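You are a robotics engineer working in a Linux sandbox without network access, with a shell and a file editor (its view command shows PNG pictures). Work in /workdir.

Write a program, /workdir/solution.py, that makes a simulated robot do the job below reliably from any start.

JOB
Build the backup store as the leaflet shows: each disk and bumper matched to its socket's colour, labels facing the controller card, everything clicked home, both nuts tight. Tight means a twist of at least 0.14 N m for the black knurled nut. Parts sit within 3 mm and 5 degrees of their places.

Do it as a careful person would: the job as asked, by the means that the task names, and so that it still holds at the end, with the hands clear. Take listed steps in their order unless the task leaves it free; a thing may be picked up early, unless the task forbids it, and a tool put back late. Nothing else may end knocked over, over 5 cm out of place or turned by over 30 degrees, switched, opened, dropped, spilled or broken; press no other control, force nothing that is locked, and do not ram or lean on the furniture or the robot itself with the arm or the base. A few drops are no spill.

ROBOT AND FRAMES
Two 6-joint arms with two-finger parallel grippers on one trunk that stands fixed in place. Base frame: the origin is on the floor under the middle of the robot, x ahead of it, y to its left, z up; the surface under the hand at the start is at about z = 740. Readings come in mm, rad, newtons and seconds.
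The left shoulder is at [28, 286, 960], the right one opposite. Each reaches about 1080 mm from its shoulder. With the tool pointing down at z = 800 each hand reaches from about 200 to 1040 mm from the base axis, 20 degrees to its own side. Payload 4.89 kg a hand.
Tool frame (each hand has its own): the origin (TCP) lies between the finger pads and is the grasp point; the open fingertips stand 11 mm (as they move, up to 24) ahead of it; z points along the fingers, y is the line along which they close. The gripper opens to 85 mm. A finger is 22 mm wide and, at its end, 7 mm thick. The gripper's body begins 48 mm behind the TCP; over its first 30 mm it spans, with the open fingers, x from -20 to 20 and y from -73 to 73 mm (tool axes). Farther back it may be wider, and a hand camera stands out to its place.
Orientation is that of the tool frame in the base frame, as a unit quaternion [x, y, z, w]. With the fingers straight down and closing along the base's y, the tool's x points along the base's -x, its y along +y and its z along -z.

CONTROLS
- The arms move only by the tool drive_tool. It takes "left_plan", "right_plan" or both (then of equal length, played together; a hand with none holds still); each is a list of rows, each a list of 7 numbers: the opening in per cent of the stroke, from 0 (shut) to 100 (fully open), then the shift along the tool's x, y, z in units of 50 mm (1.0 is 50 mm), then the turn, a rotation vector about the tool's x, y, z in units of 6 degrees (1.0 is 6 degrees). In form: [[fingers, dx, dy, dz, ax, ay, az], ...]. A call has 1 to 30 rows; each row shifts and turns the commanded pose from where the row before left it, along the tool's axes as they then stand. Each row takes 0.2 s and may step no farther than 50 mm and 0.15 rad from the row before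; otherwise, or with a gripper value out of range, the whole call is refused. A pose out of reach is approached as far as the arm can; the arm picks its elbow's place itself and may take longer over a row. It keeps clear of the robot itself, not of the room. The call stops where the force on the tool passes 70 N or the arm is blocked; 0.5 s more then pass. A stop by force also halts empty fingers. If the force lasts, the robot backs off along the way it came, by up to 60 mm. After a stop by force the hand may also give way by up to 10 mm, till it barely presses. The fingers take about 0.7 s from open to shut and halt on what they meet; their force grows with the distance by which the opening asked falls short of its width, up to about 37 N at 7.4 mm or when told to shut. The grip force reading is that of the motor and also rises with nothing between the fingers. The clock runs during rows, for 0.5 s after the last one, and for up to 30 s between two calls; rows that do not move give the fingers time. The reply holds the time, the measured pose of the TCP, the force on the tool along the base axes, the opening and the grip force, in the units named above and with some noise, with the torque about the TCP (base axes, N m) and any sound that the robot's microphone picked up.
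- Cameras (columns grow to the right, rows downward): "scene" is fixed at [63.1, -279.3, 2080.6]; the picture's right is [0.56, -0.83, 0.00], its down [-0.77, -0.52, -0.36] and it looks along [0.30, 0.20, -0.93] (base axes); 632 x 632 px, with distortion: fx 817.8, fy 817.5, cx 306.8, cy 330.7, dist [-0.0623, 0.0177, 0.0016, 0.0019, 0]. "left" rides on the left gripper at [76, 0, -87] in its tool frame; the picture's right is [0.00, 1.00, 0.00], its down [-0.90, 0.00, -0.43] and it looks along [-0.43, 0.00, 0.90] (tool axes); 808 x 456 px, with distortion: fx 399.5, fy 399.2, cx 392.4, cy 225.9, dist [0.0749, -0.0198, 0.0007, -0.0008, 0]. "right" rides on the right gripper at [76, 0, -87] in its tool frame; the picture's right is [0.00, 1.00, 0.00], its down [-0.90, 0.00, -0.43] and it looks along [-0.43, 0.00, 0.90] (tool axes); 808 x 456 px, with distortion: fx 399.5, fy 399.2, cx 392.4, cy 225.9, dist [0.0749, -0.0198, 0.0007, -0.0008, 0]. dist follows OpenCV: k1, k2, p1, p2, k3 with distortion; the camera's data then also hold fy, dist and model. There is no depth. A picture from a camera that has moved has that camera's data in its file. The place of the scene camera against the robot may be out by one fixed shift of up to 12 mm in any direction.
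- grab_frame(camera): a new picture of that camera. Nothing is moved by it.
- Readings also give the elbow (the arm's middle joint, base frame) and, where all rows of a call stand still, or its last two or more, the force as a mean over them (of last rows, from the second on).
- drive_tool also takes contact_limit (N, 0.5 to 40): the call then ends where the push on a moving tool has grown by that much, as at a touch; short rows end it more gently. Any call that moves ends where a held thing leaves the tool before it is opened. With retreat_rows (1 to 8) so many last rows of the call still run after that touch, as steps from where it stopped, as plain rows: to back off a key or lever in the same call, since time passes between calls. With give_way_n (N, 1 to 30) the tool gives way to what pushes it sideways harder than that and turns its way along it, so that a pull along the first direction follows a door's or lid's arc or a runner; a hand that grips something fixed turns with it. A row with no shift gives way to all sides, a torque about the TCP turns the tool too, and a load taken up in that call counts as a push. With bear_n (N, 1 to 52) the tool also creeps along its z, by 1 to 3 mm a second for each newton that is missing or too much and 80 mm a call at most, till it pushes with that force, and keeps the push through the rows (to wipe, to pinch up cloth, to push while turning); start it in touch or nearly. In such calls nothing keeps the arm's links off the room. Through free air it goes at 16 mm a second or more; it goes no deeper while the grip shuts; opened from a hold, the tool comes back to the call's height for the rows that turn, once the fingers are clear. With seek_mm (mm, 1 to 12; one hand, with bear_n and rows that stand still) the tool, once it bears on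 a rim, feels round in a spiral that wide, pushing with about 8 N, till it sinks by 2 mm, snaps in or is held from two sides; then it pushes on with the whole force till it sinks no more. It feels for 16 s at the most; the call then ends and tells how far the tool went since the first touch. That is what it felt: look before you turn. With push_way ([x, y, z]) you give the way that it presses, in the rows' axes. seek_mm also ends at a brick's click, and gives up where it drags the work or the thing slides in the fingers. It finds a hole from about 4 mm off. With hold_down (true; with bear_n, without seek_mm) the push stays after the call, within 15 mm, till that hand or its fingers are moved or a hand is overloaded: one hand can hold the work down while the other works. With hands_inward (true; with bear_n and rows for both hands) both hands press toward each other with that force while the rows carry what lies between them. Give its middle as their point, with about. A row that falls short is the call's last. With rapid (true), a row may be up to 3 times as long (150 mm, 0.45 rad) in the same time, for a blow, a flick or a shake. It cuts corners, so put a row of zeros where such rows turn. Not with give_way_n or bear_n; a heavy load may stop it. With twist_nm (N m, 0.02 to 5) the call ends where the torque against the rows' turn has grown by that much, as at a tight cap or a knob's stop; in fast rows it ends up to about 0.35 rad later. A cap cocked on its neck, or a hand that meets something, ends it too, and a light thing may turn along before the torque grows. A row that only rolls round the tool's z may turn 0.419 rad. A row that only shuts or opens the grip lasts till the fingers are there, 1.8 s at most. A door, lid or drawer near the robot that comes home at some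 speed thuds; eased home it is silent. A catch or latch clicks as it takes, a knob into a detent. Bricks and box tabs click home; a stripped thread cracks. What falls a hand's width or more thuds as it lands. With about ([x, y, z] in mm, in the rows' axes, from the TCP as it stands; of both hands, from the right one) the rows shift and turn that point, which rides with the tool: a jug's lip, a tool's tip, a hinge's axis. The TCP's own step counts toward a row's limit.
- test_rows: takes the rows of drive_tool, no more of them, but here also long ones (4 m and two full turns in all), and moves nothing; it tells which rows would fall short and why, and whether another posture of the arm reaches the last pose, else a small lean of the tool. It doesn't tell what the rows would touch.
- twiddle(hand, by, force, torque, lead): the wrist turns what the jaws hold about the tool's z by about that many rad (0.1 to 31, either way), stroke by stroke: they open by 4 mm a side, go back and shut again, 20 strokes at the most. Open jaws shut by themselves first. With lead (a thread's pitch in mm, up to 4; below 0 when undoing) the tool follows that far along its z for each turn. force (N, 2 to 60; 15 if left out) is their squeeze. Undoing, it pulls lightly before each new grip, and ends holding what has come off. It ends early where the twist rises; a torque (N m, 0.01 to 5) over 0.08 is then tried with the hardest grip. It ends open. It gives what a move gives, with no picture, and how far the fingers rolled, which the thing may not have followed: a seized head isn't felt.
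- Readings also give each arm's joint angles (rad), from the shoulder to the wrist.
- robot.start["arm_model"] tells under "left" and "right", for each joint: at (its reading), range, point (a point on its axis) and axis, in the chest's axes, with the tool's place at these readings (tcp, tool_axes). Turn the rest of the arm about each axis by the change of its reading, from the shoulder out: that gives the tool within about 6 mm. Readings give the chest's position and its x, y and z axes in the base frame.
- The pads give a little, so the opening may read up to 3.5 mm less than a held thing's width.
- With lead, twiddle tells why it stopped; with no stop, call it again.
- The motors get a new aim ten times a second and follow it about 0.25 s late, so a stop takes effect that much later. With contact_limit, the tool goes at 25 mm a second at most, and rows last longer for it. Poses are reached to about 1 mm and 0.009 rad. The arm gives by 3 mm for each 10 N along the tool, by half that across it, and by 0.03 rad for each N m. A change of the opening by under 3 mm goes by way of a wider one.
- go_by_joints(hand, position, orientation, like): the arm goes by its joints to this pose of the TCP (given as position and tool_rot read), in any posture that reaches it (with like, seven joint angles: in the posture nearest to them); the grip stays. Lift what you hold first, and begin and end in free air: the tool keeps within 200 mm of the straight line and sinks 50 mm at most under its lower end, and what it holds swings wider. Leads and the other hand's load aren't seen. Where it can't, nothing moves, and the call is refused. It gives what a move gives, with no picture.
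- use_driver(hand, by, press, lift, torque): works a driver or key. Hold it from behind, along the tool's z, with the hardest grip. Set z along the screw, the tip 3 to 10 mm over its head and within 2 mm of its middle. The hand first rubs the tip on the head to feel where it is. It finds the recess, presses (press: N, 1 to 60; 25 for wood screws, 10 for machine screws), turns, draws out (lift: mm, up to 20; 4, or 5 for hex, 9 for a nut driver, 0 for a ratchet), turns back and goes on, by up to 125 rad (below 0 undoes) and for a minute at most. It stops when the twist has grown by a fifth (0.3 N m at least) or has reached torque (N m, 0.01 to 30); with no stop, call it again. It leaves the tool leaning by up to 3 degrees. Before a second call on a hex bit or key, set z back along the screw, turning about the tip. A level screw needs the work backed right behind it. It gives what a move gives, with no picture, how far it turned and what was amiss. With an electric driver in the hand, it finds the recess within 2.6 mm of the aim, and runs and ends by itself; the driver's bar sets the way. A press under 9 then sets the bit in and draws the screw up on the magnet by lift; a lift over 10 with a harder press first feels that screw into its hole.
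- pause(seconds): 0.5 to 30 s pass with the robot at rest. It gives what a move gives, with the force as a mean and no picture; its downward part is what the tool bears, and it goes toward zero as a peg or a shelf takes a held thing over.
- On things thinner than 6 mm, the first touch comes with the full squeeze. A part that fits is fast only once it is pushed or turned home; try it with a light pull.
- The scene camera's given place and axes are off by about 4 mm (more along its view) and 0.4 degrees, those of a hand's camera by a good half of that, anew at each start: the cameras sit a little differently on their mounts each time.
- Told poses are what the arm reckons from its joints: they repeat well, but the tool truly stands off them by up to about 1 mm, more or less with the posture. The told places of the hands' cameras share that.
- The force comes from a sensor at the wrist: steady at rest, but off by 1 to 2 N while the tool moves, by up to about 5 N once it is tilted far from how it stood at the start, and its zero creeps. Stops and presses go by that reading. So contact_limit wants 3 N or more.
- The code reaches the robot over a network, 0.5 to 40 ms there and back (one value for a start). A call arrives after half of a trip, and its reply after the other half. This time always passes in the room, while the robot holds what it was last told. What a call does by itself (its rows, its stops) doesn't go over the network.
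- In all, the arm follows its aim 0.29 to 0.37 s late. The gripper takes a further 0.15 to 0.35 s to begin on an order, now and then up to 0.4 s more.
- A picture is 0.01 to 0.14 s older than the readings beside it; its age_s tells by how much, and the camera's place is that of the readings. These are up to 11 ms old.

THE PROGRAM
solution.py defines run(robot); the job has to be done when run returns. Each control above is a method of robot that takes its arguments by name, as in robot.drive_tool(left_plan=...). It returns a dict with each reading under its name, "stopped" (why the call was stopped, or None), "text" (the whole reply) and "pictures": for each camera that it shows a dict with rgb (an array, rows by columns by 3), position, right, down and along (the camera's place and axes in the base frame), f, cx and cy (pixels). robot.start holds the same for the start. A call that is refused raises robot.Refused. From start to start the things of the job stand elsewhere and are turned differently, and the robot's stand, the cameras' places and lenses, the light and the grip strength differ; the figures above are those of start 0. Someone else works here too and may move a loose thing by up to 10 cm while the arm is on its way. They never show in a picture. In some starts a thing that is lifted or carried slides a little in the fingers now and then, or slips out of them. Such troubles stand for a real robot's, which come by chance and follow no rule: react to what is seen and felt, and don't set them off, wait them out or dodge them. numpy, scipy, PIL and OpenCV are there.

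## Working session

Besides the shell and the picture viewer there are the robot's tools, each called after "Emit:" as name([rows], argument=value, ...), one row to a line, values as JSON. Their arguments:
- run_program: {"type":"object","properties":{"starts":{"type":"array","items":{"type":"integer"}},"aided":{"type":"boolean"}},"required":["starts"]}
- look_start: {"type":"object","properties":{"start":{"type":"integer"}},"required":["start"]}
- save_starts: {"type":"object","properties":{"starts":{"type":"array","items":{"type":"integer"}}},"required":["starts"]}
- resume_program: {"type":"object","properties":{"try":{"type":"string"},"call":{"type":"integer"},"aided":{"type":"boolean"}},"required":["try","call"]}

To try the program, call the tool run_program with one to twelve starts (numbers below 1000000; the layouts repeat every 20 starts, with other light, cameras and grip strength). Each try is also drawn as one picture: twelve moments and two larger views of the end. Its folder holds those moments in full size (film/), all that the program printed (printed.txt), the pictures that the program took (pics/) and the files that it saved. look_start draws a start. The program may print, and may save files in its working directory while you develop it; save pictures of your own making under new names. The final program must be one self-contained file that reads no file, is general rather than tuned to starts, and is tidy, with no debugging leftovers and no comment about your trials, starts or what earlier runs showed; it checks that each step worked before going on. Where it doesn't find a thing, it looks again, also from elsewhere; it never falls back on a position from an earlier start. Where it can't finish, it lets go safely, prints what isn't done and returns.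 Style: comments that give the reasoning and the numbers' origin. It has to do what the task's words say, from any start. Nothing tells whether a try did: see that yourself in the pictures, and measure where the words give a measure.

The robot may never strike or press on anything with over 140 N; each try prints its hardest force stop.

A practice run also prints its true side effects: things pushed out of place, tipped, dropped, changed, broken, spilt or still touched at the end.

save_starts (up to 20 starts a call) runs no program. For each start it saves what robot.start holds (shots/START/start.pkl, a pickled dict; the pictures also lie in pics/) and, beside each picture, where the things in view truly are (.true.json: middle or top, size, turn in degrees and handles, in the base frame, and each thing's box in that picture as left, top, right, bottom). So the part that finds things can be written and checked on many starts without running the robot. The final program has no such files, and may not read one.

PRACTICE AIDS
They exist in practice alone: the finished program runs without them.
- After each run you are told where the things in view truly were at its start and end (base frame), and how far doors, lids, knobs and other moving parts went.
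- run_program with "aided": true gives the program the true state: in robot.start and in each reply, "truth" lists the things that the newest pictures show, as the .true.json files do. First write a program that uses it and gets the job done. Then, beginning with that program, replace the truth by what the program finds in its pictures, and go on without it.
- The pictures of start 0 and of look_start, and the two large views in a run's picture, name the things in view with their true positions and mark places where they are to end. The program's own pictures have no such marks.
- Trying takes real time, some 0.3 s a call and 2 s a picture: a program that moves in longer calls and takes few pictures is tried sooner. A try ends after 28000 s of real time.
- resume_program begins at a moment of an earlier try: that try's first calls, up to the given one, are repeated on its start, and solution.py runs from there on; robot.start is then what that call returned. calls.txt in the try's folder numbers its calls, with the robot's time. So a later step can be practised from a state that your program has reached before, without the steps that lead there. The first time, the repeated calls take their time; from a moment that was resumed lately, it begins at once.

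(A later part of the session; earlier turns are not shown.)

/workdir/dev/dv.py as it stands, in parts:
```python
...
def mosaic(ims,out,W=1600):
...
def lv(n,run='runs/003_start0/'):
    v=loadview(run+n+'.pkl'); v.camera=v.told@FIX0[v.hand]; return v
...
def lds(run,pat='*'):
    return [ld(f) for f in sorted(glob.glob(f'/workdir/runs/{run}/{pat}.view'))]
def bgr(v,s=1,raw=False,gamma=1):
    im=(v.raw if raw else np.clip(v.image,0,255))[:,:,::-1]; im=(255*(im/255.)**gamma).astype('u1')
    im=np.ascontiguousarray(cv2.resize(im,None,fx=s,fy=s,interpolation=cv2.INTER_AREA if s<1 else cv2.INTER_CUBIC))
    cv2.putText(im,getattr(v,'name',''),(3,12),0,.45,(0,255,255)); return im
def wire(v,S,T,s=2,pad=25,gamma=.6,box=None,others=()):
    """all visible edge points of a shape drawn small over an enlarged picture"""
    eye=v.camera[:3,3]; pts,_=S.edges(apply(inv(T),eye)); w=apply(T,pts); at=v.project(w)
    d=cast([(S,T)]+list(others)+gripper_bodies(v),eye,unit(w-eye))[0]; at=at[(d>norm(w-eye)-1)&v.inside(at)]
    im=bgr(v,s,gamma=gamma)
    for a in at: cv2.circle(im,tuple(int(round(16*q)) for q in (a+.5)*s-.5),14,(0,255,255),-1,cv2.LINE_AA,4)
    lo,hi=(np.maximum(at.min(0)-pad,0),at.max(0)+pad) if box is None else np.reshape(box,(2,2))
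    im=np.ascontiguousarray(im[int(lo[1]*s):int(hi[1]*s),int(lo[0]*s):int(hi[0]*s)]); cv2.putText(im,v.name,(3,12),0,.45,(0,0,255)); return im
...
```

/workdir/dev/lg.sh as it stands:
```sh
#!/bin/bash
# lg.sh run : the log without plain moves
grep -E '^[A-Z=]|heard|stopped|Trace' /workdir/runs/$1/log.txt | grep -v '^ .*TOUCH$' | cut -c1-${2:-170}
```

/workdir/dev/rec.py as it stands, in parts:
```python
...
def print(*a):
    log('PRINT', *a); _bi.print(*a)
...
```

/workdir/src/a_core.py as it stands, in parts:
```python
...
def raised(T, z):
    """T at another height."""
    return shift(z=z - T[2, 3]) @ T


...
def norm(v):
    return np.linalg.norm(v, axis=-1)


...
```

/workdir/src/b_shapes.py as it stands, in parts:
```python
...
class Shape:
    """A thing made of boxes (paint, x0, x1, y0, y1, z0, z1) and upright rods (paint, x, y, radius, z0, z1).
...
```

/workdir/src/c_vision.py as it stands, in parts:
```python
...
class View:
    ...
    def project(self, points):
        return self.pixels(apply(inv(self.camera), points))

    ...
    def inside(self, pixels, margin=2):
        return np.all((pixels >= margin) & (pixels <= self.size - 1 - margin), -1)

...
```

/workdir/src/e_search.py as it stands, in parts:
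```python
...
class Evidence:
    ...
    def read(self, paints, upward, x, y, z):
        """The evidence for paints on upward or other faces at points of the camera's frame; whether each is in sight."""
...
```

```bash
cd /workdir && cat runs/011_start2/printed.txt | head -30; dev/lg.sh 011_start2 200 | grep -n -A40 '== yellow bumper' | head -90
```

```text
yellow bumper: it does not go home
yellow bumper: it is no longer where it was
green bumper: it does not go home
green bumper: it is no longer where it was
green bumper: it does not go home
green bumper: it is no longer where it was
green bumper: it does not go home
Not done: green bumper, red bumper, bar, nut, nut
108:== yellow bumper call 407
109-INSPECT yellow bumper ['1.65'] moved (-0.2,-0.1,-0.4 / 0.0,0.0,0.1) true [0.3 0.2 0.5] dyaw -0 tilt 0
110-TAKE yellow bumper right w76 cost 0.9 lean 0 m7 ['1.39'] opening 75.9
111-HOLD yellow bumper moved (-4.0,0.0,5.7 / -0.1,-5.0,0.0) 1.21 slid 0.82 swung 1.53 true [0.1 4.8 5.9] dyaw 0 tilt 0
112-BASE 0.83 (0.5,0.3,-0.1 / 0.0,0.1,-0.1)
113-HOLD yellow bumper same (-4.4,0.0,6.1 / -0.2,-5.5,0.0) 1.14 slid 1.16 swung 0.94 true [-0.6  5.   6.6] dyaw 0 tilt 5
114-BASE 0.78 (0.6,0.1,0.5 / -0.0,-0.1,-0.2)
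115-SEEK at gap -0.6
116-PUSH yellow bumper False gap -10.8 
117-HOLD yellow bumper same (-4.2,-0.1,6.4 / -0.1,-5.6,-0.0) 0.92 slid 0.89 swung 1.16 true [-0.5  7.9 12.3] dyaw 0 tilt 28
118-BASE 0.71 (-0.2,-0.2,-0.4 / -0.0,0.0,0.1)
119-HOLD yellow bumper moved (-4.4,-0.0,13.0 / -0.3,-3.7,0.2) 0.52 slid 0.90 swung 0.96 true [-0.6  7.1 19. ] dyaw 1 tilt 29
120-BASE 0.69 (-0.1,0.2,0.6 / 0.0,-0.0,-0.1)
121-SEEK at gap -3.2
122-PUSH yellow bumper False gap -24.4 
123-HOLD yellow bumper moved (-19.2,-0.0,17.3 / -0.1,6.7,-0.0) 0.58 slid 0.68 swung 0.90 true [-0.4 21.9 27.5] dyaw 2 tilt 52
124-BASE 0.77 (-0.0,-0.1,-0.5 / 0.0,-0.0,-0.0)
125-HOLD yellow bumper same (-19.2,-0.0,17.3 / -0.1,6.7,0.0) 0.87 slid 0.70 swung 0.84 true [-0.5 25.7 23.3] dyaw 1 tilt 62
126-BASE 0.85 (-0.0,0.0,-0.0 / -0.0,0.0,-0.1)
127-SEEK at gap -3.3
128- 880 r 470.1,-83.0,832.7 h-89 e-4.0,-12.8,-52.1/5.1,0.1,-1.5 F-2,-3,7 M0.08,-0.45,0.02 w75.9 q22 the right tool went since the first touch: [0.5, -13.2, -40.4] | stopped in row 3 (right hand): it sank
129-PUSH yellow bumper False gap -57.1 
130- 890 r 470.0,-83.3,899.5 h-89 e-0.1,-0.3,0.1/0.7,0.1,-0.0 F-2,-0,-0 M0.05,-0.20,0.02 w75.9 q22 heard: pop
131-HOLD yellow bumper moved (-18.2,-0.0,21.5 / -0.2,6.7,0.0) 0.91 slid 1.10 swung 1.15 true [-14.7  21.   27.5] dyaw 1 tilt 62
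132-PRINT yellow bumper: it does not go home
133:== yellow bumper call 498
134-INSPECT yellow bumper ['-0.08'] moved  true [-16.7  23.2   1.5] dyaw -8 tilt 90
135-PRINT yellow bumper: it is no longer where it was
136:== yellow bumper call 504
137-SEARCH cpu 2 yellow bumper ['1.47', '1.46', '1.16', '1.07'] (392.4,-198.2,740.0 / 0.0,0.0,117.0) true [-0.4 -0.8  1.1] dyaw -0 tilt 90
138-INSPECT yellow bumper ['1.39'] moved (-1.5,-0.3,0.2 / 0.0,0.0,0.3) true [-1.4  0.4  0.9] dyaw -0 tilt 90
139-TAKE yellow bumper right w76 cost 1.9 lean 15 m7 ['1.28'] opening 75.9
140-HOLD yellow bumper same (-0.3,-0.4,0.1 / -0.1,-0.7,0.3) 1.27 slid 1.18 swung 1.35 true [0.2 2.1 1.4] dyaw -44 tilt 90
141-BASE 0.76 (-0.2,-0.1,0.3 / -0.0,0.0,0.1)
142-HOLD yellow bumper same (-0.5,-0.5,0.2 / -0.1,0.6,0.3) 1.27 slid 1.28 swung 1.51 true [0.1 1.8 1.7] dyaw -15 tilt 89
143-BASE 0.81 (0.1,0.1,-0.3 / 0.0,-0.0,-0.1)
144-PUSH yellow bumper True gap 5.4 click
145-BASE 0.85 (-0.0,-0.1,-0.3 / -0.0,-0.0,0.1)
146-CONFIRM yellow bumper ['1.24 (-2.0,0.4,0.4 / -0.0,-0.5,-0.0)', '1.37 (0.3,-0.2,2.0 / -0.4,-6.0,0.2)'] true [-0.7  1.7  7.6] dyaw 0 tilt 90 True
147-== blue bumper call 548
148-INSPECT blue bumper ['1.48'] moved (-0.6,0.6,-0.8 / 0.0,0.0,-0.2) true [-0.4  0.4  1. ] dyaw 0 tilt 0
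149-TAKE blue bumper right w76 cost 0.9 lean 0 m7 ['1.28'] opening 75.9
150-HOLD blue bumper same (0.3,0.0,-0.2 / 0.1,-0.5,-0.1) 1.18 slid 0.73 swung 1.30 true [-0.5 -0.3  1.4] dyaw 1 tilt 0
151-BASE 0.68 (-0.0,-0.4,0.2 / 0.0,-0.0,0.0)
152-HOLD blue bumper same (0.3,0.0,-0.2 / 0.1,-0.4,-0.1) 1.13 slid 0.44 swung 1.05 true [-0.7 -0.1  0.6] dyaw 1 tilt 1
153-BASE 0.54 (-0.1,0.2,0.2 / 0.0,0.1,-0.1)
154-PUSH blue bumper True gap -0.9 click
155-BASE 0.70 (0.1,-0.3,0.3 / -0.0,-0.0,0.1)
156-CONFIRM blue bumper ['1.33 (-0.1,0.1,-0.3 / 0.2,0.8,0.1)', '1.54 (-4.1,-1.6,-6.1 / -3.6,5.4,2.0)'] true [ 0.3  0.7 -0.2] dyaw 0 tilt 0 True
157-== green bumper call 586
158-INSPECT green bumper ['1.70'] moved (-0.1,0.4,-0.5 / 0.0,0.0,-0.0) true [0.2 0.  0.7] dyaw -0 tilt 0
159-TAKE green bumper right w76 cost 0.9 lean 0 m7 ['1.44'] opening 75.9
160-HOLD green bumper moved (-6.6,-0.0,5.5 / 0.1,3.4,0.1) 1.16 slid 0.73 swung 1.58 true [-0.2 -5.6  6.4] dyaw 0 tilt 1
161-BASE 0.70 (0.1,0.1,-0.6 / 0.0,-0.0,0.0)
162-HOLD green bumper same (-6.7,-0.1,5.6 / 0.2,3.2,0.1) 1.52 slid 0.92 swung 0.79 true [-0.4 -6.   6.5] dyaw 0 tilt 4
163-BASE 0.55 (-0.2,0.3,-0.1 / -0.0,0.0,-0.0)
164-SEEK at gap -0.7
165-PUSH green bumper False gap -8.9 
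166-HOLD green bumper same (-7.1,-0.1,5.8 / -0.1,1.4,0.4) 0.99 slid 0.31 swung 1.24 true [-0.5 -7.6 12.7] dyaw 1 tilt 16
167-BASE 0.62 (-0.1,-0.1,0.0 / 0.0,-0.0,-0.0)
168-HOLD green bumper same (-6.7,-0.1,5.6 / 0.1,3.2,0.2) 0.77 slid 0.49 swung 0.85 true [ 0.  -6.5 13.2] dyaw -0 tilt 14
169-BASE 0.60 (0.2,-0.3,0.3 / 0.0,0.2,0.0)
170-SEEK at gap -2.6
171- 1156 r 467.6,-36.5,867.1 h91 e-0.4,6.2,-9.0/1.4,-0.1,0.2 F-1,0,7 M-0.16,-0.26,0.06 w75.6 q22 the right tool went since the first touch: [-0.7, 5.8, -2.3] | stopped in row 3 (right hand): it sank and 
172-PUSH green bumper False gap -12.6 
173-HOLD green bumper same (-6.9,-0.1,5.3 / -0.2,3.7,0.5) 1.07 slid 0.39 swung 0.89 true [-0.1 -7.1 12.9] dyaw 1 tilt 16
174-BASE 0.63 (-0.2,0.3,-0.3 / -0.0,-0.2,-0.0)
175-HOLD green bumper moved (-21.5,-0.1,11.7 / -0.3,26.1,0.3) 0.68 slid 0.29 swung 0.96 true [ -0.2 -18.4  17.5] dyaw 0 tilt 16
176-BASE 0.55 (-0.0,-0.3,-0.3 / -0.0,0.0,0.1)
```

```bash
cd /workdir && for r in runs/008_* runs/011_* runs/010_*; do echo $r $(stat -c '%y' $r/log.txt $r/solution.py $r/001*.view 2>/dev/null | cut -c12-19 | tr '\n' ' ') $(tail -1 $r/calls.txt | cut -c1-60); done; nproc; free -g | head -2; sed -n 1,12p runs/011_start0/calls.txt | cut -c1-200
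```

```text
runs/008_start1 12:46:10 12:19:34 12:19:44 469 1130.3 s drive_tool
runs/008_start10 12:37:43 12:18:54 12:19:04 455 859.1 s drive_tool
runs/008_start2 12:42:24 12:18:56 12:19:05 465 1040.5 s drive_tool
runs/008_start3 12:38:43 12:19:34 12:19:44 455 882.8 s drive_tool
runs/008_start4 12:42:17 12:19:32 12:19:42 465 1033.5 s drive_tool
runs/008_start5 12:40:47 12:18:57 12:19:07 433 1004.2 s drive_tool
runs/008_start6 12:48:09 12:18:58 12:19:07 489 1165.8 s drive_tool
runs/008_start7 12:42:38 12:19:33 12:19:42 471 1052.5 s drive_tool
runs/011_start0 14:55:49 14:27:36 14:27:46 697 1295.9 s drive_tool
runs/011_start2 15:07:22 14:27:35 14:27:45 887 1617.0 s drive_tool
runs/010_start13 13:26:26 13:24:55 13:25:06 34 66.0 s drive_tool
runs/010_start15 13:25:48 13:24:19 13:24:28 34 66.6 s drive_tool
runs/010_start16 13:26:25 13:24:55 13:25:06 34 64.5 s drive_tool
runs/010_start17 13:25:55 13:24:20 13:24:30 34 68.0 s drive_tool
runs/010_start19 13:25:53 13:24:20 13:24:29 34 65.8 s drive_tool
runs/010_start5 13:25:56 13:24:21 13:24:32 34 69.1 s drive_tool
2
               total        used        free      shared  buff/cache   available
Mem:               3           0           3           0           0           3
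1 4.3 s drive_tool
2 6.8 s drive_tool
3 7.9 s drive_tool
4 7.9 s grab_frame
5 10.0 s drive_tool
6 11.1 s drive_tool
7 11.1 s grab_frame
8 16.4 s drive_tool
9 17.4 s drive_tool
10 17.5 s grab_frame
11 23.0 s drive_tool
12 24.1 s drive_tool
```

```bash
cd /workdir && cat dev/h1.py; sed -n 20,36p runs/008_start6/log.txt | cut -c1-200; sed -n 218,231p runs/008_start6/log.txt | cut -c1-200;  sed -n 428,441p runs/008_start6/log.txt | cut -c1-200
```

```text
exec(open('/workdir/dev/ds.py').read())
rows={}
for run in ('007_start0','008_start2','008_start7','008_start10','008_start4'):
    Lb,Lm,Rb,Rm=pickle.load(open(f'runs/{run}/cal.pk','rb')); held=pickle.load(open(f'runs/{run}/held.pk','rb'))
    sc=Scene(); sc.base=Lb
    for v in lds(run,'*hover*'):
        name=v.name.split('_')[2].replace('-',' '); p=[p for p in sc.parts if p.name==name and not p.seated]
        if not p: continue
        p=p[0]; H=held[int(v.name[:3])]
        if name=='nut': H=H
        oth=sc.bodies(p); T=v.tool@H; r=[]
        for sig in ((.5,.3,.5,.3,.5,.3),(3,.3,3,.4,3,.5)):
            f=Fit([v],p.shape,T,sig,oth,frame=v.tool); d=v.tool[:3,:3].T@(f.pose[:3,3]-T[:3,3]); r+=[*d,f.step[4],f.share]
        a=[agreement([v],p.shape,S[None],1000,oth)[0] for S in (f.pose,f.pose@spin(180))]
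        rows.setdefault(name.split()[-1],[]).append(r+[f.count]+a); p.seated=True
for n,r in rows.items():
    r=np.array(r); print('%-9s'%n,'mean',r.mean(0),'\n          sd  ',r.std(0))
== backplane
 58 l 407.3,37.0,875.8 h-85 e0.3,-1.0,0.1/0.2,0.0,0.1 F0,-0,0 M-0.02,-0.02,0.02 w47.2 q0 
 63 l 407.4,37.9,846.0 h5 e0.4,-0.1,0.3/0.1,0.0,-0.2 F0,-0,0 M-0.01,0.01,0.02 w47.2 q0 
fit (405.72,38.56,749.97 / -0.18,-0.13,-84.74) 523 0.91 vs (-0.67,-1.23,-0.03 / -0.04,-0.20,0.26)
 64 l 406.0,38.1,801.5 h5 e0.3,-0.5,0.8/0.1,0.0,0.1 F-0,-0,0 M0.01,-0.02,0.02 w47.2 q0 
 66 l 405.2,38.0,775.8 h5 e-0.5,-0.6,0.1/0.1,0.0,0.1 F-0,-0,1 M0.03,-0.01,0.02 w47.2 q0 
 68 l 406.6,38.5,775.9 h5 e0.4,-0.6,0.3/0.2,0.0,0.2 F-0,-0,0 M0.01,0.01,0.01 w47.2 q0 
 69 l 405.6,38.8,776.0 h6 e0.3,-0.4,0.7/0.3,0.0,-0.1 F0,-0,0 M0.05,0.03,0.00 w47.2 q0 
 71 l 405.6,38.7,776.1 h6 e0.3,-0.5,0.8/0.1,-0.1,-0.1 F0,0,0 M-0.02,0.03,0.01 w37.2 q29 
  true shut [ 1.3  0.2 -0.3] dyaw -0 tilt 0 w 37.2
 72 l 405.4,37.4,796.1 h6 e-0.3,-1.2,0.4/-0.1,-0.1,-0.4 F-0,0,-0 M-0.09,0.00,0.01 w37.2 q30 
 75 l 406.1,37.8,1030.5 h5 e0.4,-0.8,0.5/-0.0,0.1,-0.0 F-0,-0,-1 M0.05,-0.02,0.01 w36.8 q30 
  true up [0.9 0.2 0.3] dyaw 0 tilt 0 w 36.8
 76 l 538.9,-11.2,1030.7 h-5 e-9.9,2.7,0.7/-0.1,0.2,-1.2 F-0,-0,-0 M0.02,-0.02,0.01 w0.0 q9 heard: thud | stopped in row 6 (left hand): the held thing left the tool; the commanded pose is now the meas
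LOST backplane 0.0
 78 l 539.2,-11.0,1029.9 h-5 e0.3,0.2,-0.1/0.0,0.1,-0.1 F-0,-0,0 M0.02,0.00,0.01 w85.3 q0 
{'name': 'drive backplane', 'centre': [609.0, 8.0, 760.0], 'size': [104.0, 44.0, 9.0], 'yaw': 180.0, 'tilt': 17, 'foot_top_z': [740.0, 780.0]}
 324 l 598.8,221.2,943.4 h-28 e-1.2,-0.8,-0.8/-0.2,0.3,-0.2 F0,-0,-0 M0.04,0.02,0.01 w84.4 q0 
 328 l 599.1,221.3,913.5 h-118 e-0.9,-0.7,-0.7/0.2,0.1,-0.0 F0,-0,0 M0.02,0.05,0.02 w84.4 q0 
fit (598.65,221.29,745.70 / -0.45,-0.11,-118.19) 437 0.87 vs (1.26,-0.86,-0.30 / -0.12,-0.37,-0.19)
 330 l 597.1,220.8,869.0 h-119 e-1.5,-0.5,-0.2/0.3,0.2,0.3 F0,-1,1 M0.08,0.04,0.02 w84.4 q0 
 332 l 597.2,220.6,843.6 h-119 e-1.5,-0.7,-0.6/0.3,0.2,0.3 F0,-0,1 M0.03,0.02,0.02 w84.4 q0 
 333 l 598.7,221.7,844.4 h-118 e-1.4,-0.3,-0.3/-0.0,-0.2,0.0 F0,-0,0 M0.03,0.03,0.01 w84.4 q0 
 334 l 598.7,221.5,843.8 h-118 e-1.3,-0.1,-0.7/0.2,-0.1,0.2 F0,-0,0 M0.04,0.03,0.03 w84.4 q0 
 336 l 598.7,221.5,844.2 h-119 e-1.3,-0.1,-0.3/0.2,-0.1,0.3 F0,-0,1 M0.02,0.03,0.03 w70.0 q30 
  true shut [ 1.7  0.5 -0. ] dyaw 0 tilt 0 w 70.0
 338 l 596.8,221.3,863.6 h-118 e-1.8,0.0,-0.6/0.3,0.0,0.2 F0,-0,-1 M0.00,0.02,0.01 w70.0 q30 
 340 l 597.5,220.9,1024.8 h-118 e-1.1,-0.4,-5.2/-0.0,0.3,0.2 F0,-0,0 M0.00,0.04,0.02 w0.0 q24 stopped in row 6 (left hand): the held thing left the tool; the commanded pose is now the measured one
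  true up [   2.7    1.1 -180.6] dyaw 0 tilt 0 w 0.0
LOST yellow disk 0.0
 341 l 597.6,221.0,1030.3 h-118 e0.1,0.1,0.3/0.0,0.0,0.0 F0,-0,-0 M0.00,0.01,0.00 w85.3 q0 
 616 r 700.4,-286.7,827.2 h-34 e0.4,-0.7,0.0/0.3,0.0,-0.0 F0,-0,1 M0.03,-0.03,0.03 w85.3 q0 
fit (700.17,-286.03,739.56 / -0.08,-0.48,-34.11) 160 0.78 vs (0.16,0.07,-0.44 / 0.06,-0.48,-0.11)
 618 r 700.4,-286.0,782.1 h-34 e0.2,0.0,-0.1/0.3,0.0,-0.1 F-0,0,1 M-0.02,-0.03,0.02 w85.3 q0 
 620 r 700.3,-285.9,757.2 h-34 e0.1,0.1,0.0/0.3,0.0,-0.1 F-0,-0,1 M0.04,0.00,0.02 w85.3 q0 
 621 r 700.4,-286.0,757.2 h-35 e0.4,0.2,0.0/-0.0,0.3,0.4 F-0,1,1 M-0.09,-0.03,0.02 w85.3 q0 
 622 r 700.3,-285.9,757.3 h-34 e0.5,0.3,0.2/-0.1,-0.2,0.3 F-0,0,1 M-0.04,-0.03,0.02 w85.3 q0 
 624 r 700.3,-285.9,757.2 h-34 e0.5,0.3,0.1/-0.1,-0.2,0.0 F-0,0,1 M0.00,-0.05,0.03 w76.0 q30 
  true shut [-0.3 -0.1  0. ] dyaw 0 tilt 0 w 76.0
 626 r 700.6,-286.0,776.8 h-34 e0.4,0.0,-0.4/0.3,0.0,0.1 F-0,0,0 M-0.01,-0.03,0.00 w76.0 q30 
 628 r 700.4,-285.7,1030.1 h-34 e0.2,0.3,0.1/0.3,0.0,0.1 F-1,0,1 M-0.03,-0.14,-0.01 w76.0 q30 
  true up [-0.3 -0.3  0.1] dyaw -0 tilt 1 w 76.0
 630 r 587.9,-68.3,1029.1 h-82 e52.9,-56.7,-0.4/-0.3,-0.3,-14.6 F-1,-0,0 M0.02,-0.11,0.02 w0.0 q22 heard: thud | stopped in row 9 (right hand): the held thing left the tool; the commanded pose is now 
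LOST green bumper 0.0
 632 r 589.1,-71.0,1030.1 h-81 e1.2,-2.7,0.1/-0.2,-0.0,-0.7 F-1,0,0 M0.01,-0.11,0.00 w85.3 q0 
```

```bash
cd /workdir && cat > dev/t7.py <<'E'
exec(open('/workdir/dev/dv.py').read())
vs=lds('011_start0','*nut*'); print([v.name for v in vs])
ims=[]
T=raised(vs[2].extra['plan']['pick'],740)
S=Shape(rods=[('knurl',0,0,10.8,5.3,17),('knurl',0,0,6,0,5.3),('black',0,0,2.75,16,17.02)],spacing=2.)
for v in vs[:3]: ims.append(wire(v,S,T,5,pad=15,gamma=.5))
for v in vs[3:5]: ims.append(wire(v,S,v.tool@v.extra['plan']['nominal'],4,pad=25,gamma=.5))
v=lv('nut_obl'); ims.append(bgr(v,1,gamma=.6))
mosaic(ims,'v/a.png')
E
python3 dev/t7.py
```

```text
['107_r_nut_inspect', '108_r_nut_inspect', '109_r_nut_take', '110_r_nut_lineup', '111_r_nut_lineup', '112_l_nut_searchfor', '113_l_nut_searchfor', '114_l_nut_searchfor', '115_l_nut_searchfor', '116_l_nut_searchfor', '117_l_nut_searchfor', '118_l_nut_searchfor', '119_l_nut_searchfor', '120_l_nut_searchfor', '121_r_nut_searchfor', '122_r_nut_searchfor', '123_r_nut_searchfor', '124_r_nut_searchfor', '125_r_nut_searchfor', '126_r_nut_searchfor']
```

View /workdir/v/a.png

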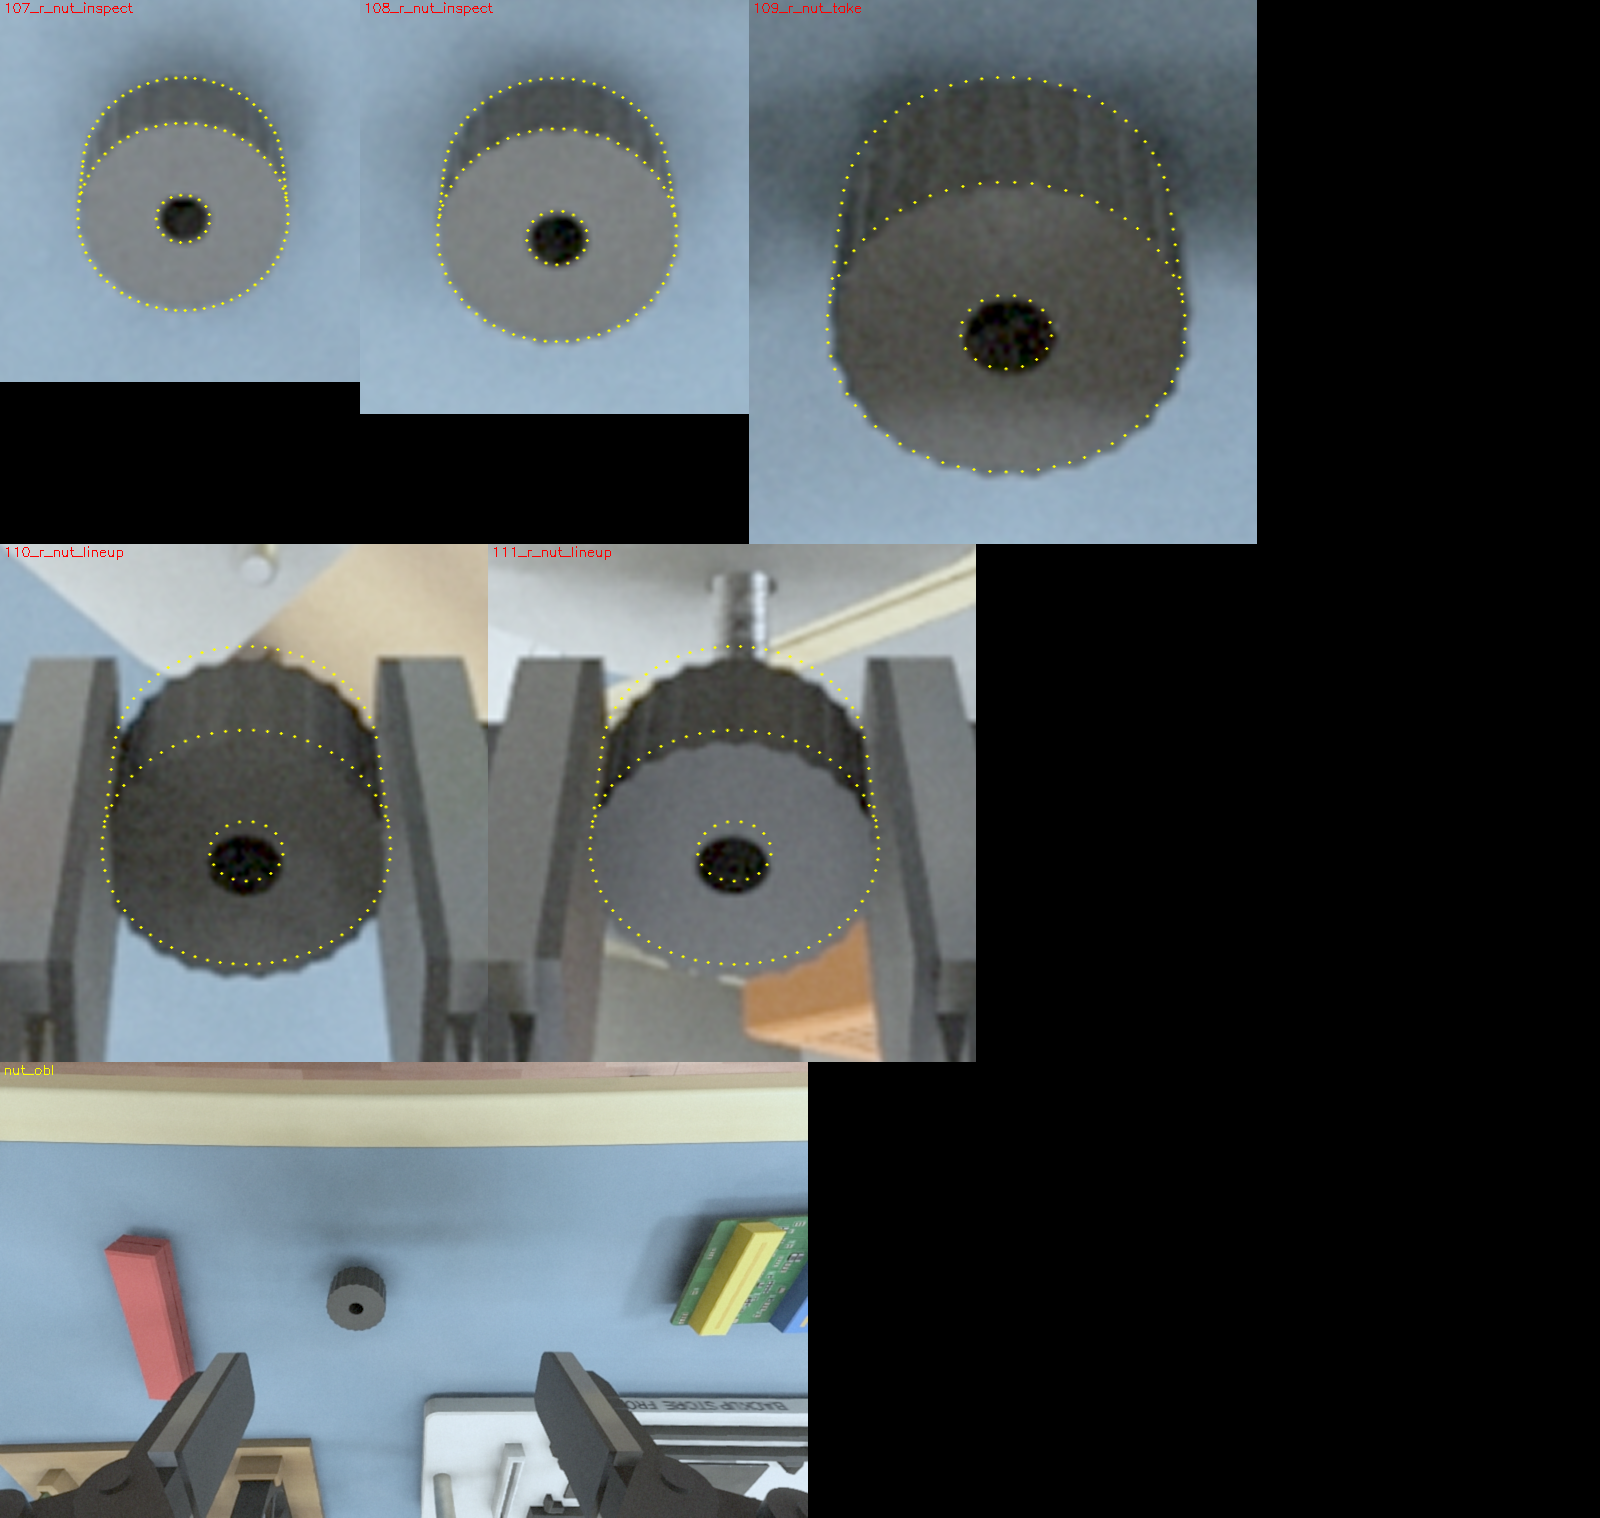

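```bash
cd /workdir && ls runs/011_start2 | grep -E 'bumper_(search|inspect)' | tr '\n' ' ' && cat > dev/t7.py <<'E'
exec(open('/workdir/dev/dv.py').read())
vs=lds('011_start2','*bumper_search*')+lds('011_start2','*bumper_inspect*')
ims=[]
for v in vs:
    c=v.name.split('_')[2].split('-')[0]
    t=[t for t in v.extra['truth'] if t['name']==c+' bumper']
    if not t or t[0]['tilt']<20: continue
    a=v.project(np.array(t[0]['centre'],float)); r=int(50*400/norm(v.camera[:3,3]-t[0]['centre']))
    if not v.inside(a,20): continue
    s=190/r; im=bgr(v,s,gamma=.8); x,y=(a*s).astype(int)
    im=np.ascontiguousarray(im[max(y-190,0):y+190,max(x-190,0):x+190]); cv2.putText(im,v.name[:14]+' t%d'%t[0]['tilt'],(3,12),0,.45,(0,255,255)); ims.append(im)
print(len(ims)); mosaic(ims[:16],'v/a.png')
E
python3 dev/t7.py
```

```text
075_r_yellow-bumper_inspect.view 076_r_yellow-bumper_inspect.view 085_r_yellow-bumper_inspect.view 086_r_yellow-bumper_inspect.view 087_r_yellow-bumper_searchfor.view 088_r_yellow-bumper_searchfor.view 089_r_yellow-bumper_searchfor.view 090_r_yellow-bumper_inspect.view 091_r_yellow-bumper_inspect.view 096_r_blue-bumper_inspect.view 097_r_blue-bumper_inspect.view 102_r_green-bumper_inspect.view 103_r_green-bumper_inspect.view 112_r_green-bumper_inspect.view 113_r_green-bumper_inspect.view 114_r_green-bumper_searchfor.view 115_r_green-bumper_searchfor.view 116_r_green-bumper_searchfor.view 117_r_green-bumper_inspect.view 118_r_green-bumper_inspect.view 127_r_green-bumper_inspect.view 128_r_green-bumper_inspect.view 129_r_green-bumper_searchfor.view 130_r_green-bumper_searchfor.view 131_r_green-bumper_searchfor.view 132_r_green-bumper_inspect.view 133_r_green-bumper_inspect.view 21
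```

View /workdir/v/a.png

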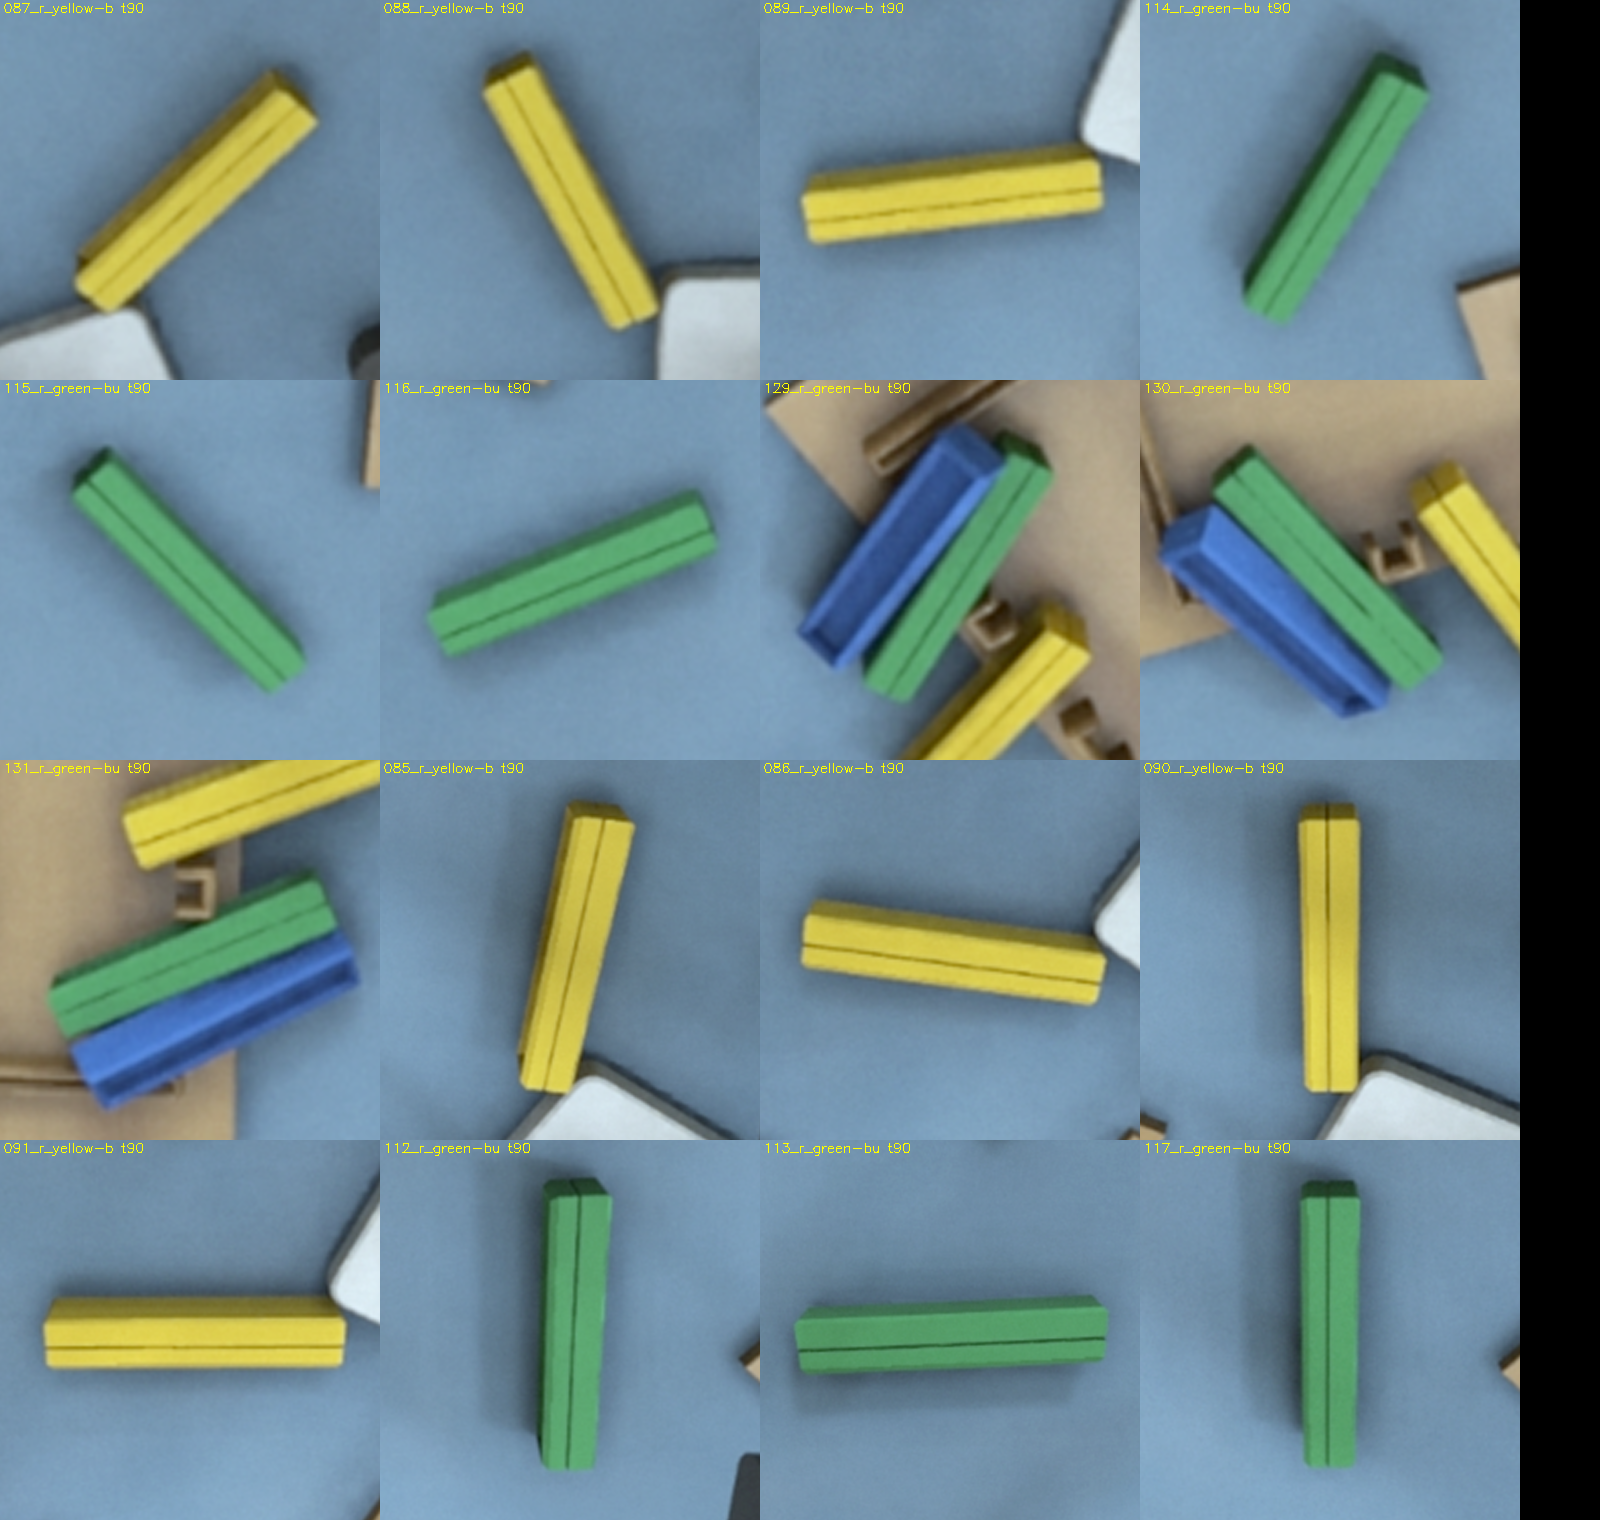

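```bash
cd /workdir && cat > dev/t7.py <<'E'
exec(open('/workdir/dev/dv.py').read())
ims=[]
for r in range(3):
    for c in range(4):
        v=lv('leaf%d%d'%(r,c)); im=bgr(v,1,raw=True)[::-1,::-1]
        ims.append(np.ascontiguousarray(im[:, 180:640]))
mosaic(ims,'v/a.png',1840)
E
python3 dev/t7.py
```

```text
(no output)
```

View /workdir/v/a.png

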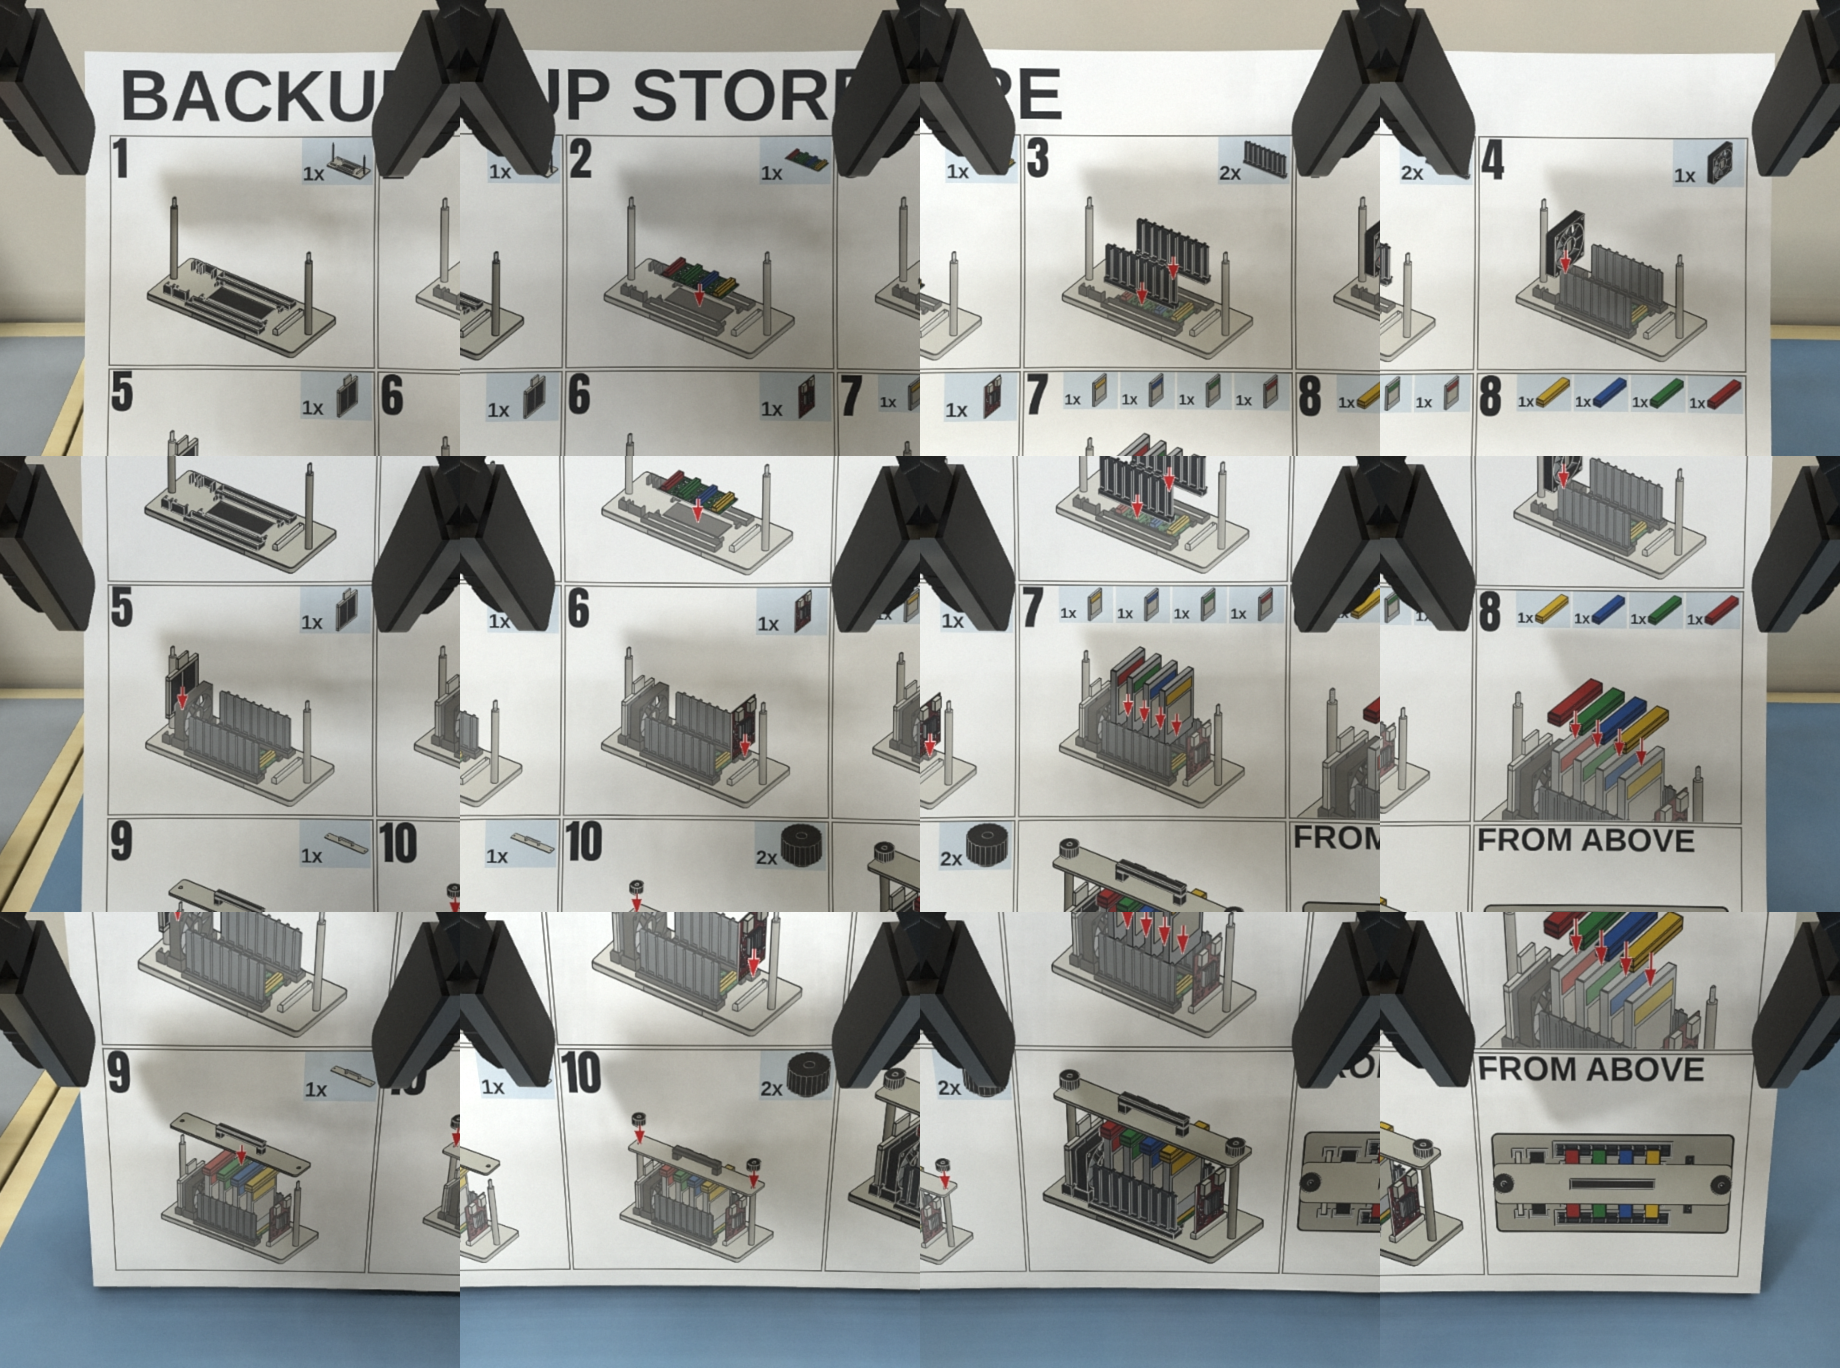

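```bash
cd /workdir && for r in runs/008_*; do awk -v r=$r '/^==/{p=$0} /true (up|hover)/{gsub(/[\[\]]/," "); x=$3;y=$4;z=$5; if (x*x+y*y+z*z>9) print r,p,$0}' $r/log.txt; done; grep -l -i moved runs/008_*/printed.txt; head -c 600 runs/008_start4/printed.txt
```

```text
runs/008_start1 == filter   true up     5.2   -0.  -183.7  dyaw -1 tilt 0 w 0.0
runs/008_start1 == blue bumper   true hover   1.1  5.4 22.4  dyaw -1 tilt 55 w 75.7
runs/008_start3 == green bumper   true up   -17.6  -94.8 -264.9  dyaw -5 tilt 0 w 0.0
runs/008_start3 == nut   true up   0.5  0.4 -6.7  dyaw -10 tilt 42 w 22.7
runs/008_start4 == filter   true up  -0.3  0.2 -5.7  dyaw 0 tilt 0 w 23.9
runs/008_start4 == filter   true hover   0.7 -0.4 -5.2  dyaw 0 tilt 0 w 23.9
runs/008_start5 == wall   true up   117.1   25.  -228.9  dyaw 8 tilt 0 w 0.0
runs/008_start5 == wall   true up    -5.4  -20.5 -255.   dyaw -4 tilt 90 w 0.0
runs/008_start5 == fan   true up   33.7  -1.4 -23.9  dyaw -2 tilt 0 w 30.4
runs/008_start5 == yellow disk   true up   20.9  -1.  -34.3  dyaw 4 tilt 0 w 12.8
runs/008_start5 == yellow bumper   true up    15.5  -83.8 -266.9  dyaw -2 tilt 0 w 0.0
runs/008_start6 == yellow disk   true up     2.7    1.1 -180.6  dyaw 0 tilt 0 w 0.0
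runs/008_start6 == red disk   true up    0.7   1.3 -12.   dyaw -0 tilt 1 w 70.0
runs/008_start6 == red disk   true hover    1.1   0.7 -12.1  dyaw -0 tilt 0 w 70.0
```

```bash
cd /workdir && grep -A14 '== wall' runs/008_start5/log.txt | grep -E '==|fit|true|heard|LOST|stopped' | cut -c1-220; grep -A22 '== filter' runs/008_start1/log.txt | grep -E '==|fit|true|heard|LOST|stopped|name' | cut -c1-220;  grep -A18 '== nut' runs/008_start3/log.txt | grep -E '==|fit|true|heard|LOST|stopped|name' | cut -c1-220
```

```text
== wall
fit (488.25,203.02,740.28 / -0.24,0.20,-85.26) 170 0.44 vs (0.01,0.25,0.28 / -0.29,-0.01,-0.26)
  true shut [ 34.6   2.  -25. ] dyaw 5 tilt 90 w 0.0
  true up [ 117.1   25.  -228.9] dyaw 8 tilt 0 w 0.0
LOST wall 0.0
== wall
fit (567.56,226.62,740.05 / -0.13,-0.03,-76.98) 178 0.48 vs (0.75,1.42,0.05 / -0.08,-0.09,-0.98)
  true shut [ 28.8   8.5 -22. ] dyaw -9 tilt 84 w 0.0
  true up [  -5.4  -20.5 -255. ] dyaw -4 tilt 90 w 0.0
LOST wall 0.0
== filter
fit (463.06,-345.38,745.83 / -0.00,0.03,-90.19) 233 0.79 vs (0.38,0.06,-0.17 / -0.02,0.02,-0.19)
 232 r 452.9,-349.4,857.1 h89 e-9.9,1.1,13.0/-1.2,-0.2,0.9 F0,0,1 M0.00,-0.01,0.01 w37.7 q0 stopped in row 1 (right hand): TOUCH
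  true shut [ 4.3  0.4 -0. ] dyaw -1 tilt 0 w 26.8
 238 r 458.7,-349.7,850.9 h89 e-4.5,0.7,-13.3/-0.6,0.1,0.5 F-3,0,10 M0.03,0.10,-0.03 w17.9 q23 stopped in row 3 (right hand): the held thing left the tool; the commanded pose is now the measured one
  true up [   5.2   -0.  -183.7] dyaw -1 tilt 0 w 0.0
LOST filter 0.0
{'name': 'white dust filter', 'centre': [467.0, -345.0, 790.0], 'size': [6.0, 70.0, 88.0], 'yaw': -91.0, 'tilt': 0, 'foot_top_z': [746.0, 834.0]}
{'name': 'white dust filter', 'centre': [467.0, -345.0, 790.0], 'size': [6.0, 70.0, 88.0], 'yaw': -91.0, 'tilt': 0, 'foot_top_z': [746.0, 834.0]}
== card
fit (465.10,-399.01,746.99 / 0.97,1.17,-90.42) 124 0.68 vs (-0.99,2.10,0.99 / -0.13,1.36,-0.42)
== nut
== nut
fit (624.02,40.32,741.24 / 0.15,0.05,179.00) 159 0.73 vs (-0.02,-0.32,1.24 / 0.03,-0.10,0.00)
  true shut [ 0.2 -0.3  1.5] dyaw -0 tilt 1 w 22.1
 683 r 454.8,123.7,907.5 h-7 e4.0,-1.0,4.4/-0.2,0.3,0.3 F-0,0,0 M-0.10,-0.01,0.00 w22.1 q41 stops so far: 1, the hardest at 70 N | stopped in row 2 (right hand): TOUCH
== nut
== nut
fit (455.16,123.88,875.77 / 0.11,-0.11,-122.99) 118 0.52 vs (-0.83,-0.34,0.77 / 0.12,0.04,0.01)
  true shut [ 0.1 -0.5  1.5] dyaw -0 tilt 0 w 22.1
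  true up [ 0.5  0.4 -6.7] dyaw -10 tilt 42 w 22.7
LOST nut 12.5
{'name': 'black knurled nut', 'centre': [430.0, -64.0, 1010.0], 'size': [22.0, 22.0, 17.0], 'yaw': -159.0, 'tilt': 72, 'foot_top_z': [993.0, 1027.0]}
{'name': 'black knurled nut', 'centre': [430.0, -64.0, 1010.0], 'size': [22.0, 22.0, 17.0], 'yaw': -159.0, 'tilt': 72, 'foot_top_z': [993.0, 1027.0]}
 883 r 402.3,-479.5,1131.3 h0 e2.3,0.5,1.3/0.1,-0.2,-0.2 F-0,1,-0 M-0.20,-0.04,-0.02 w85.1 q0 heard: thud | stops so far: 1, the hardest at 70 N
```

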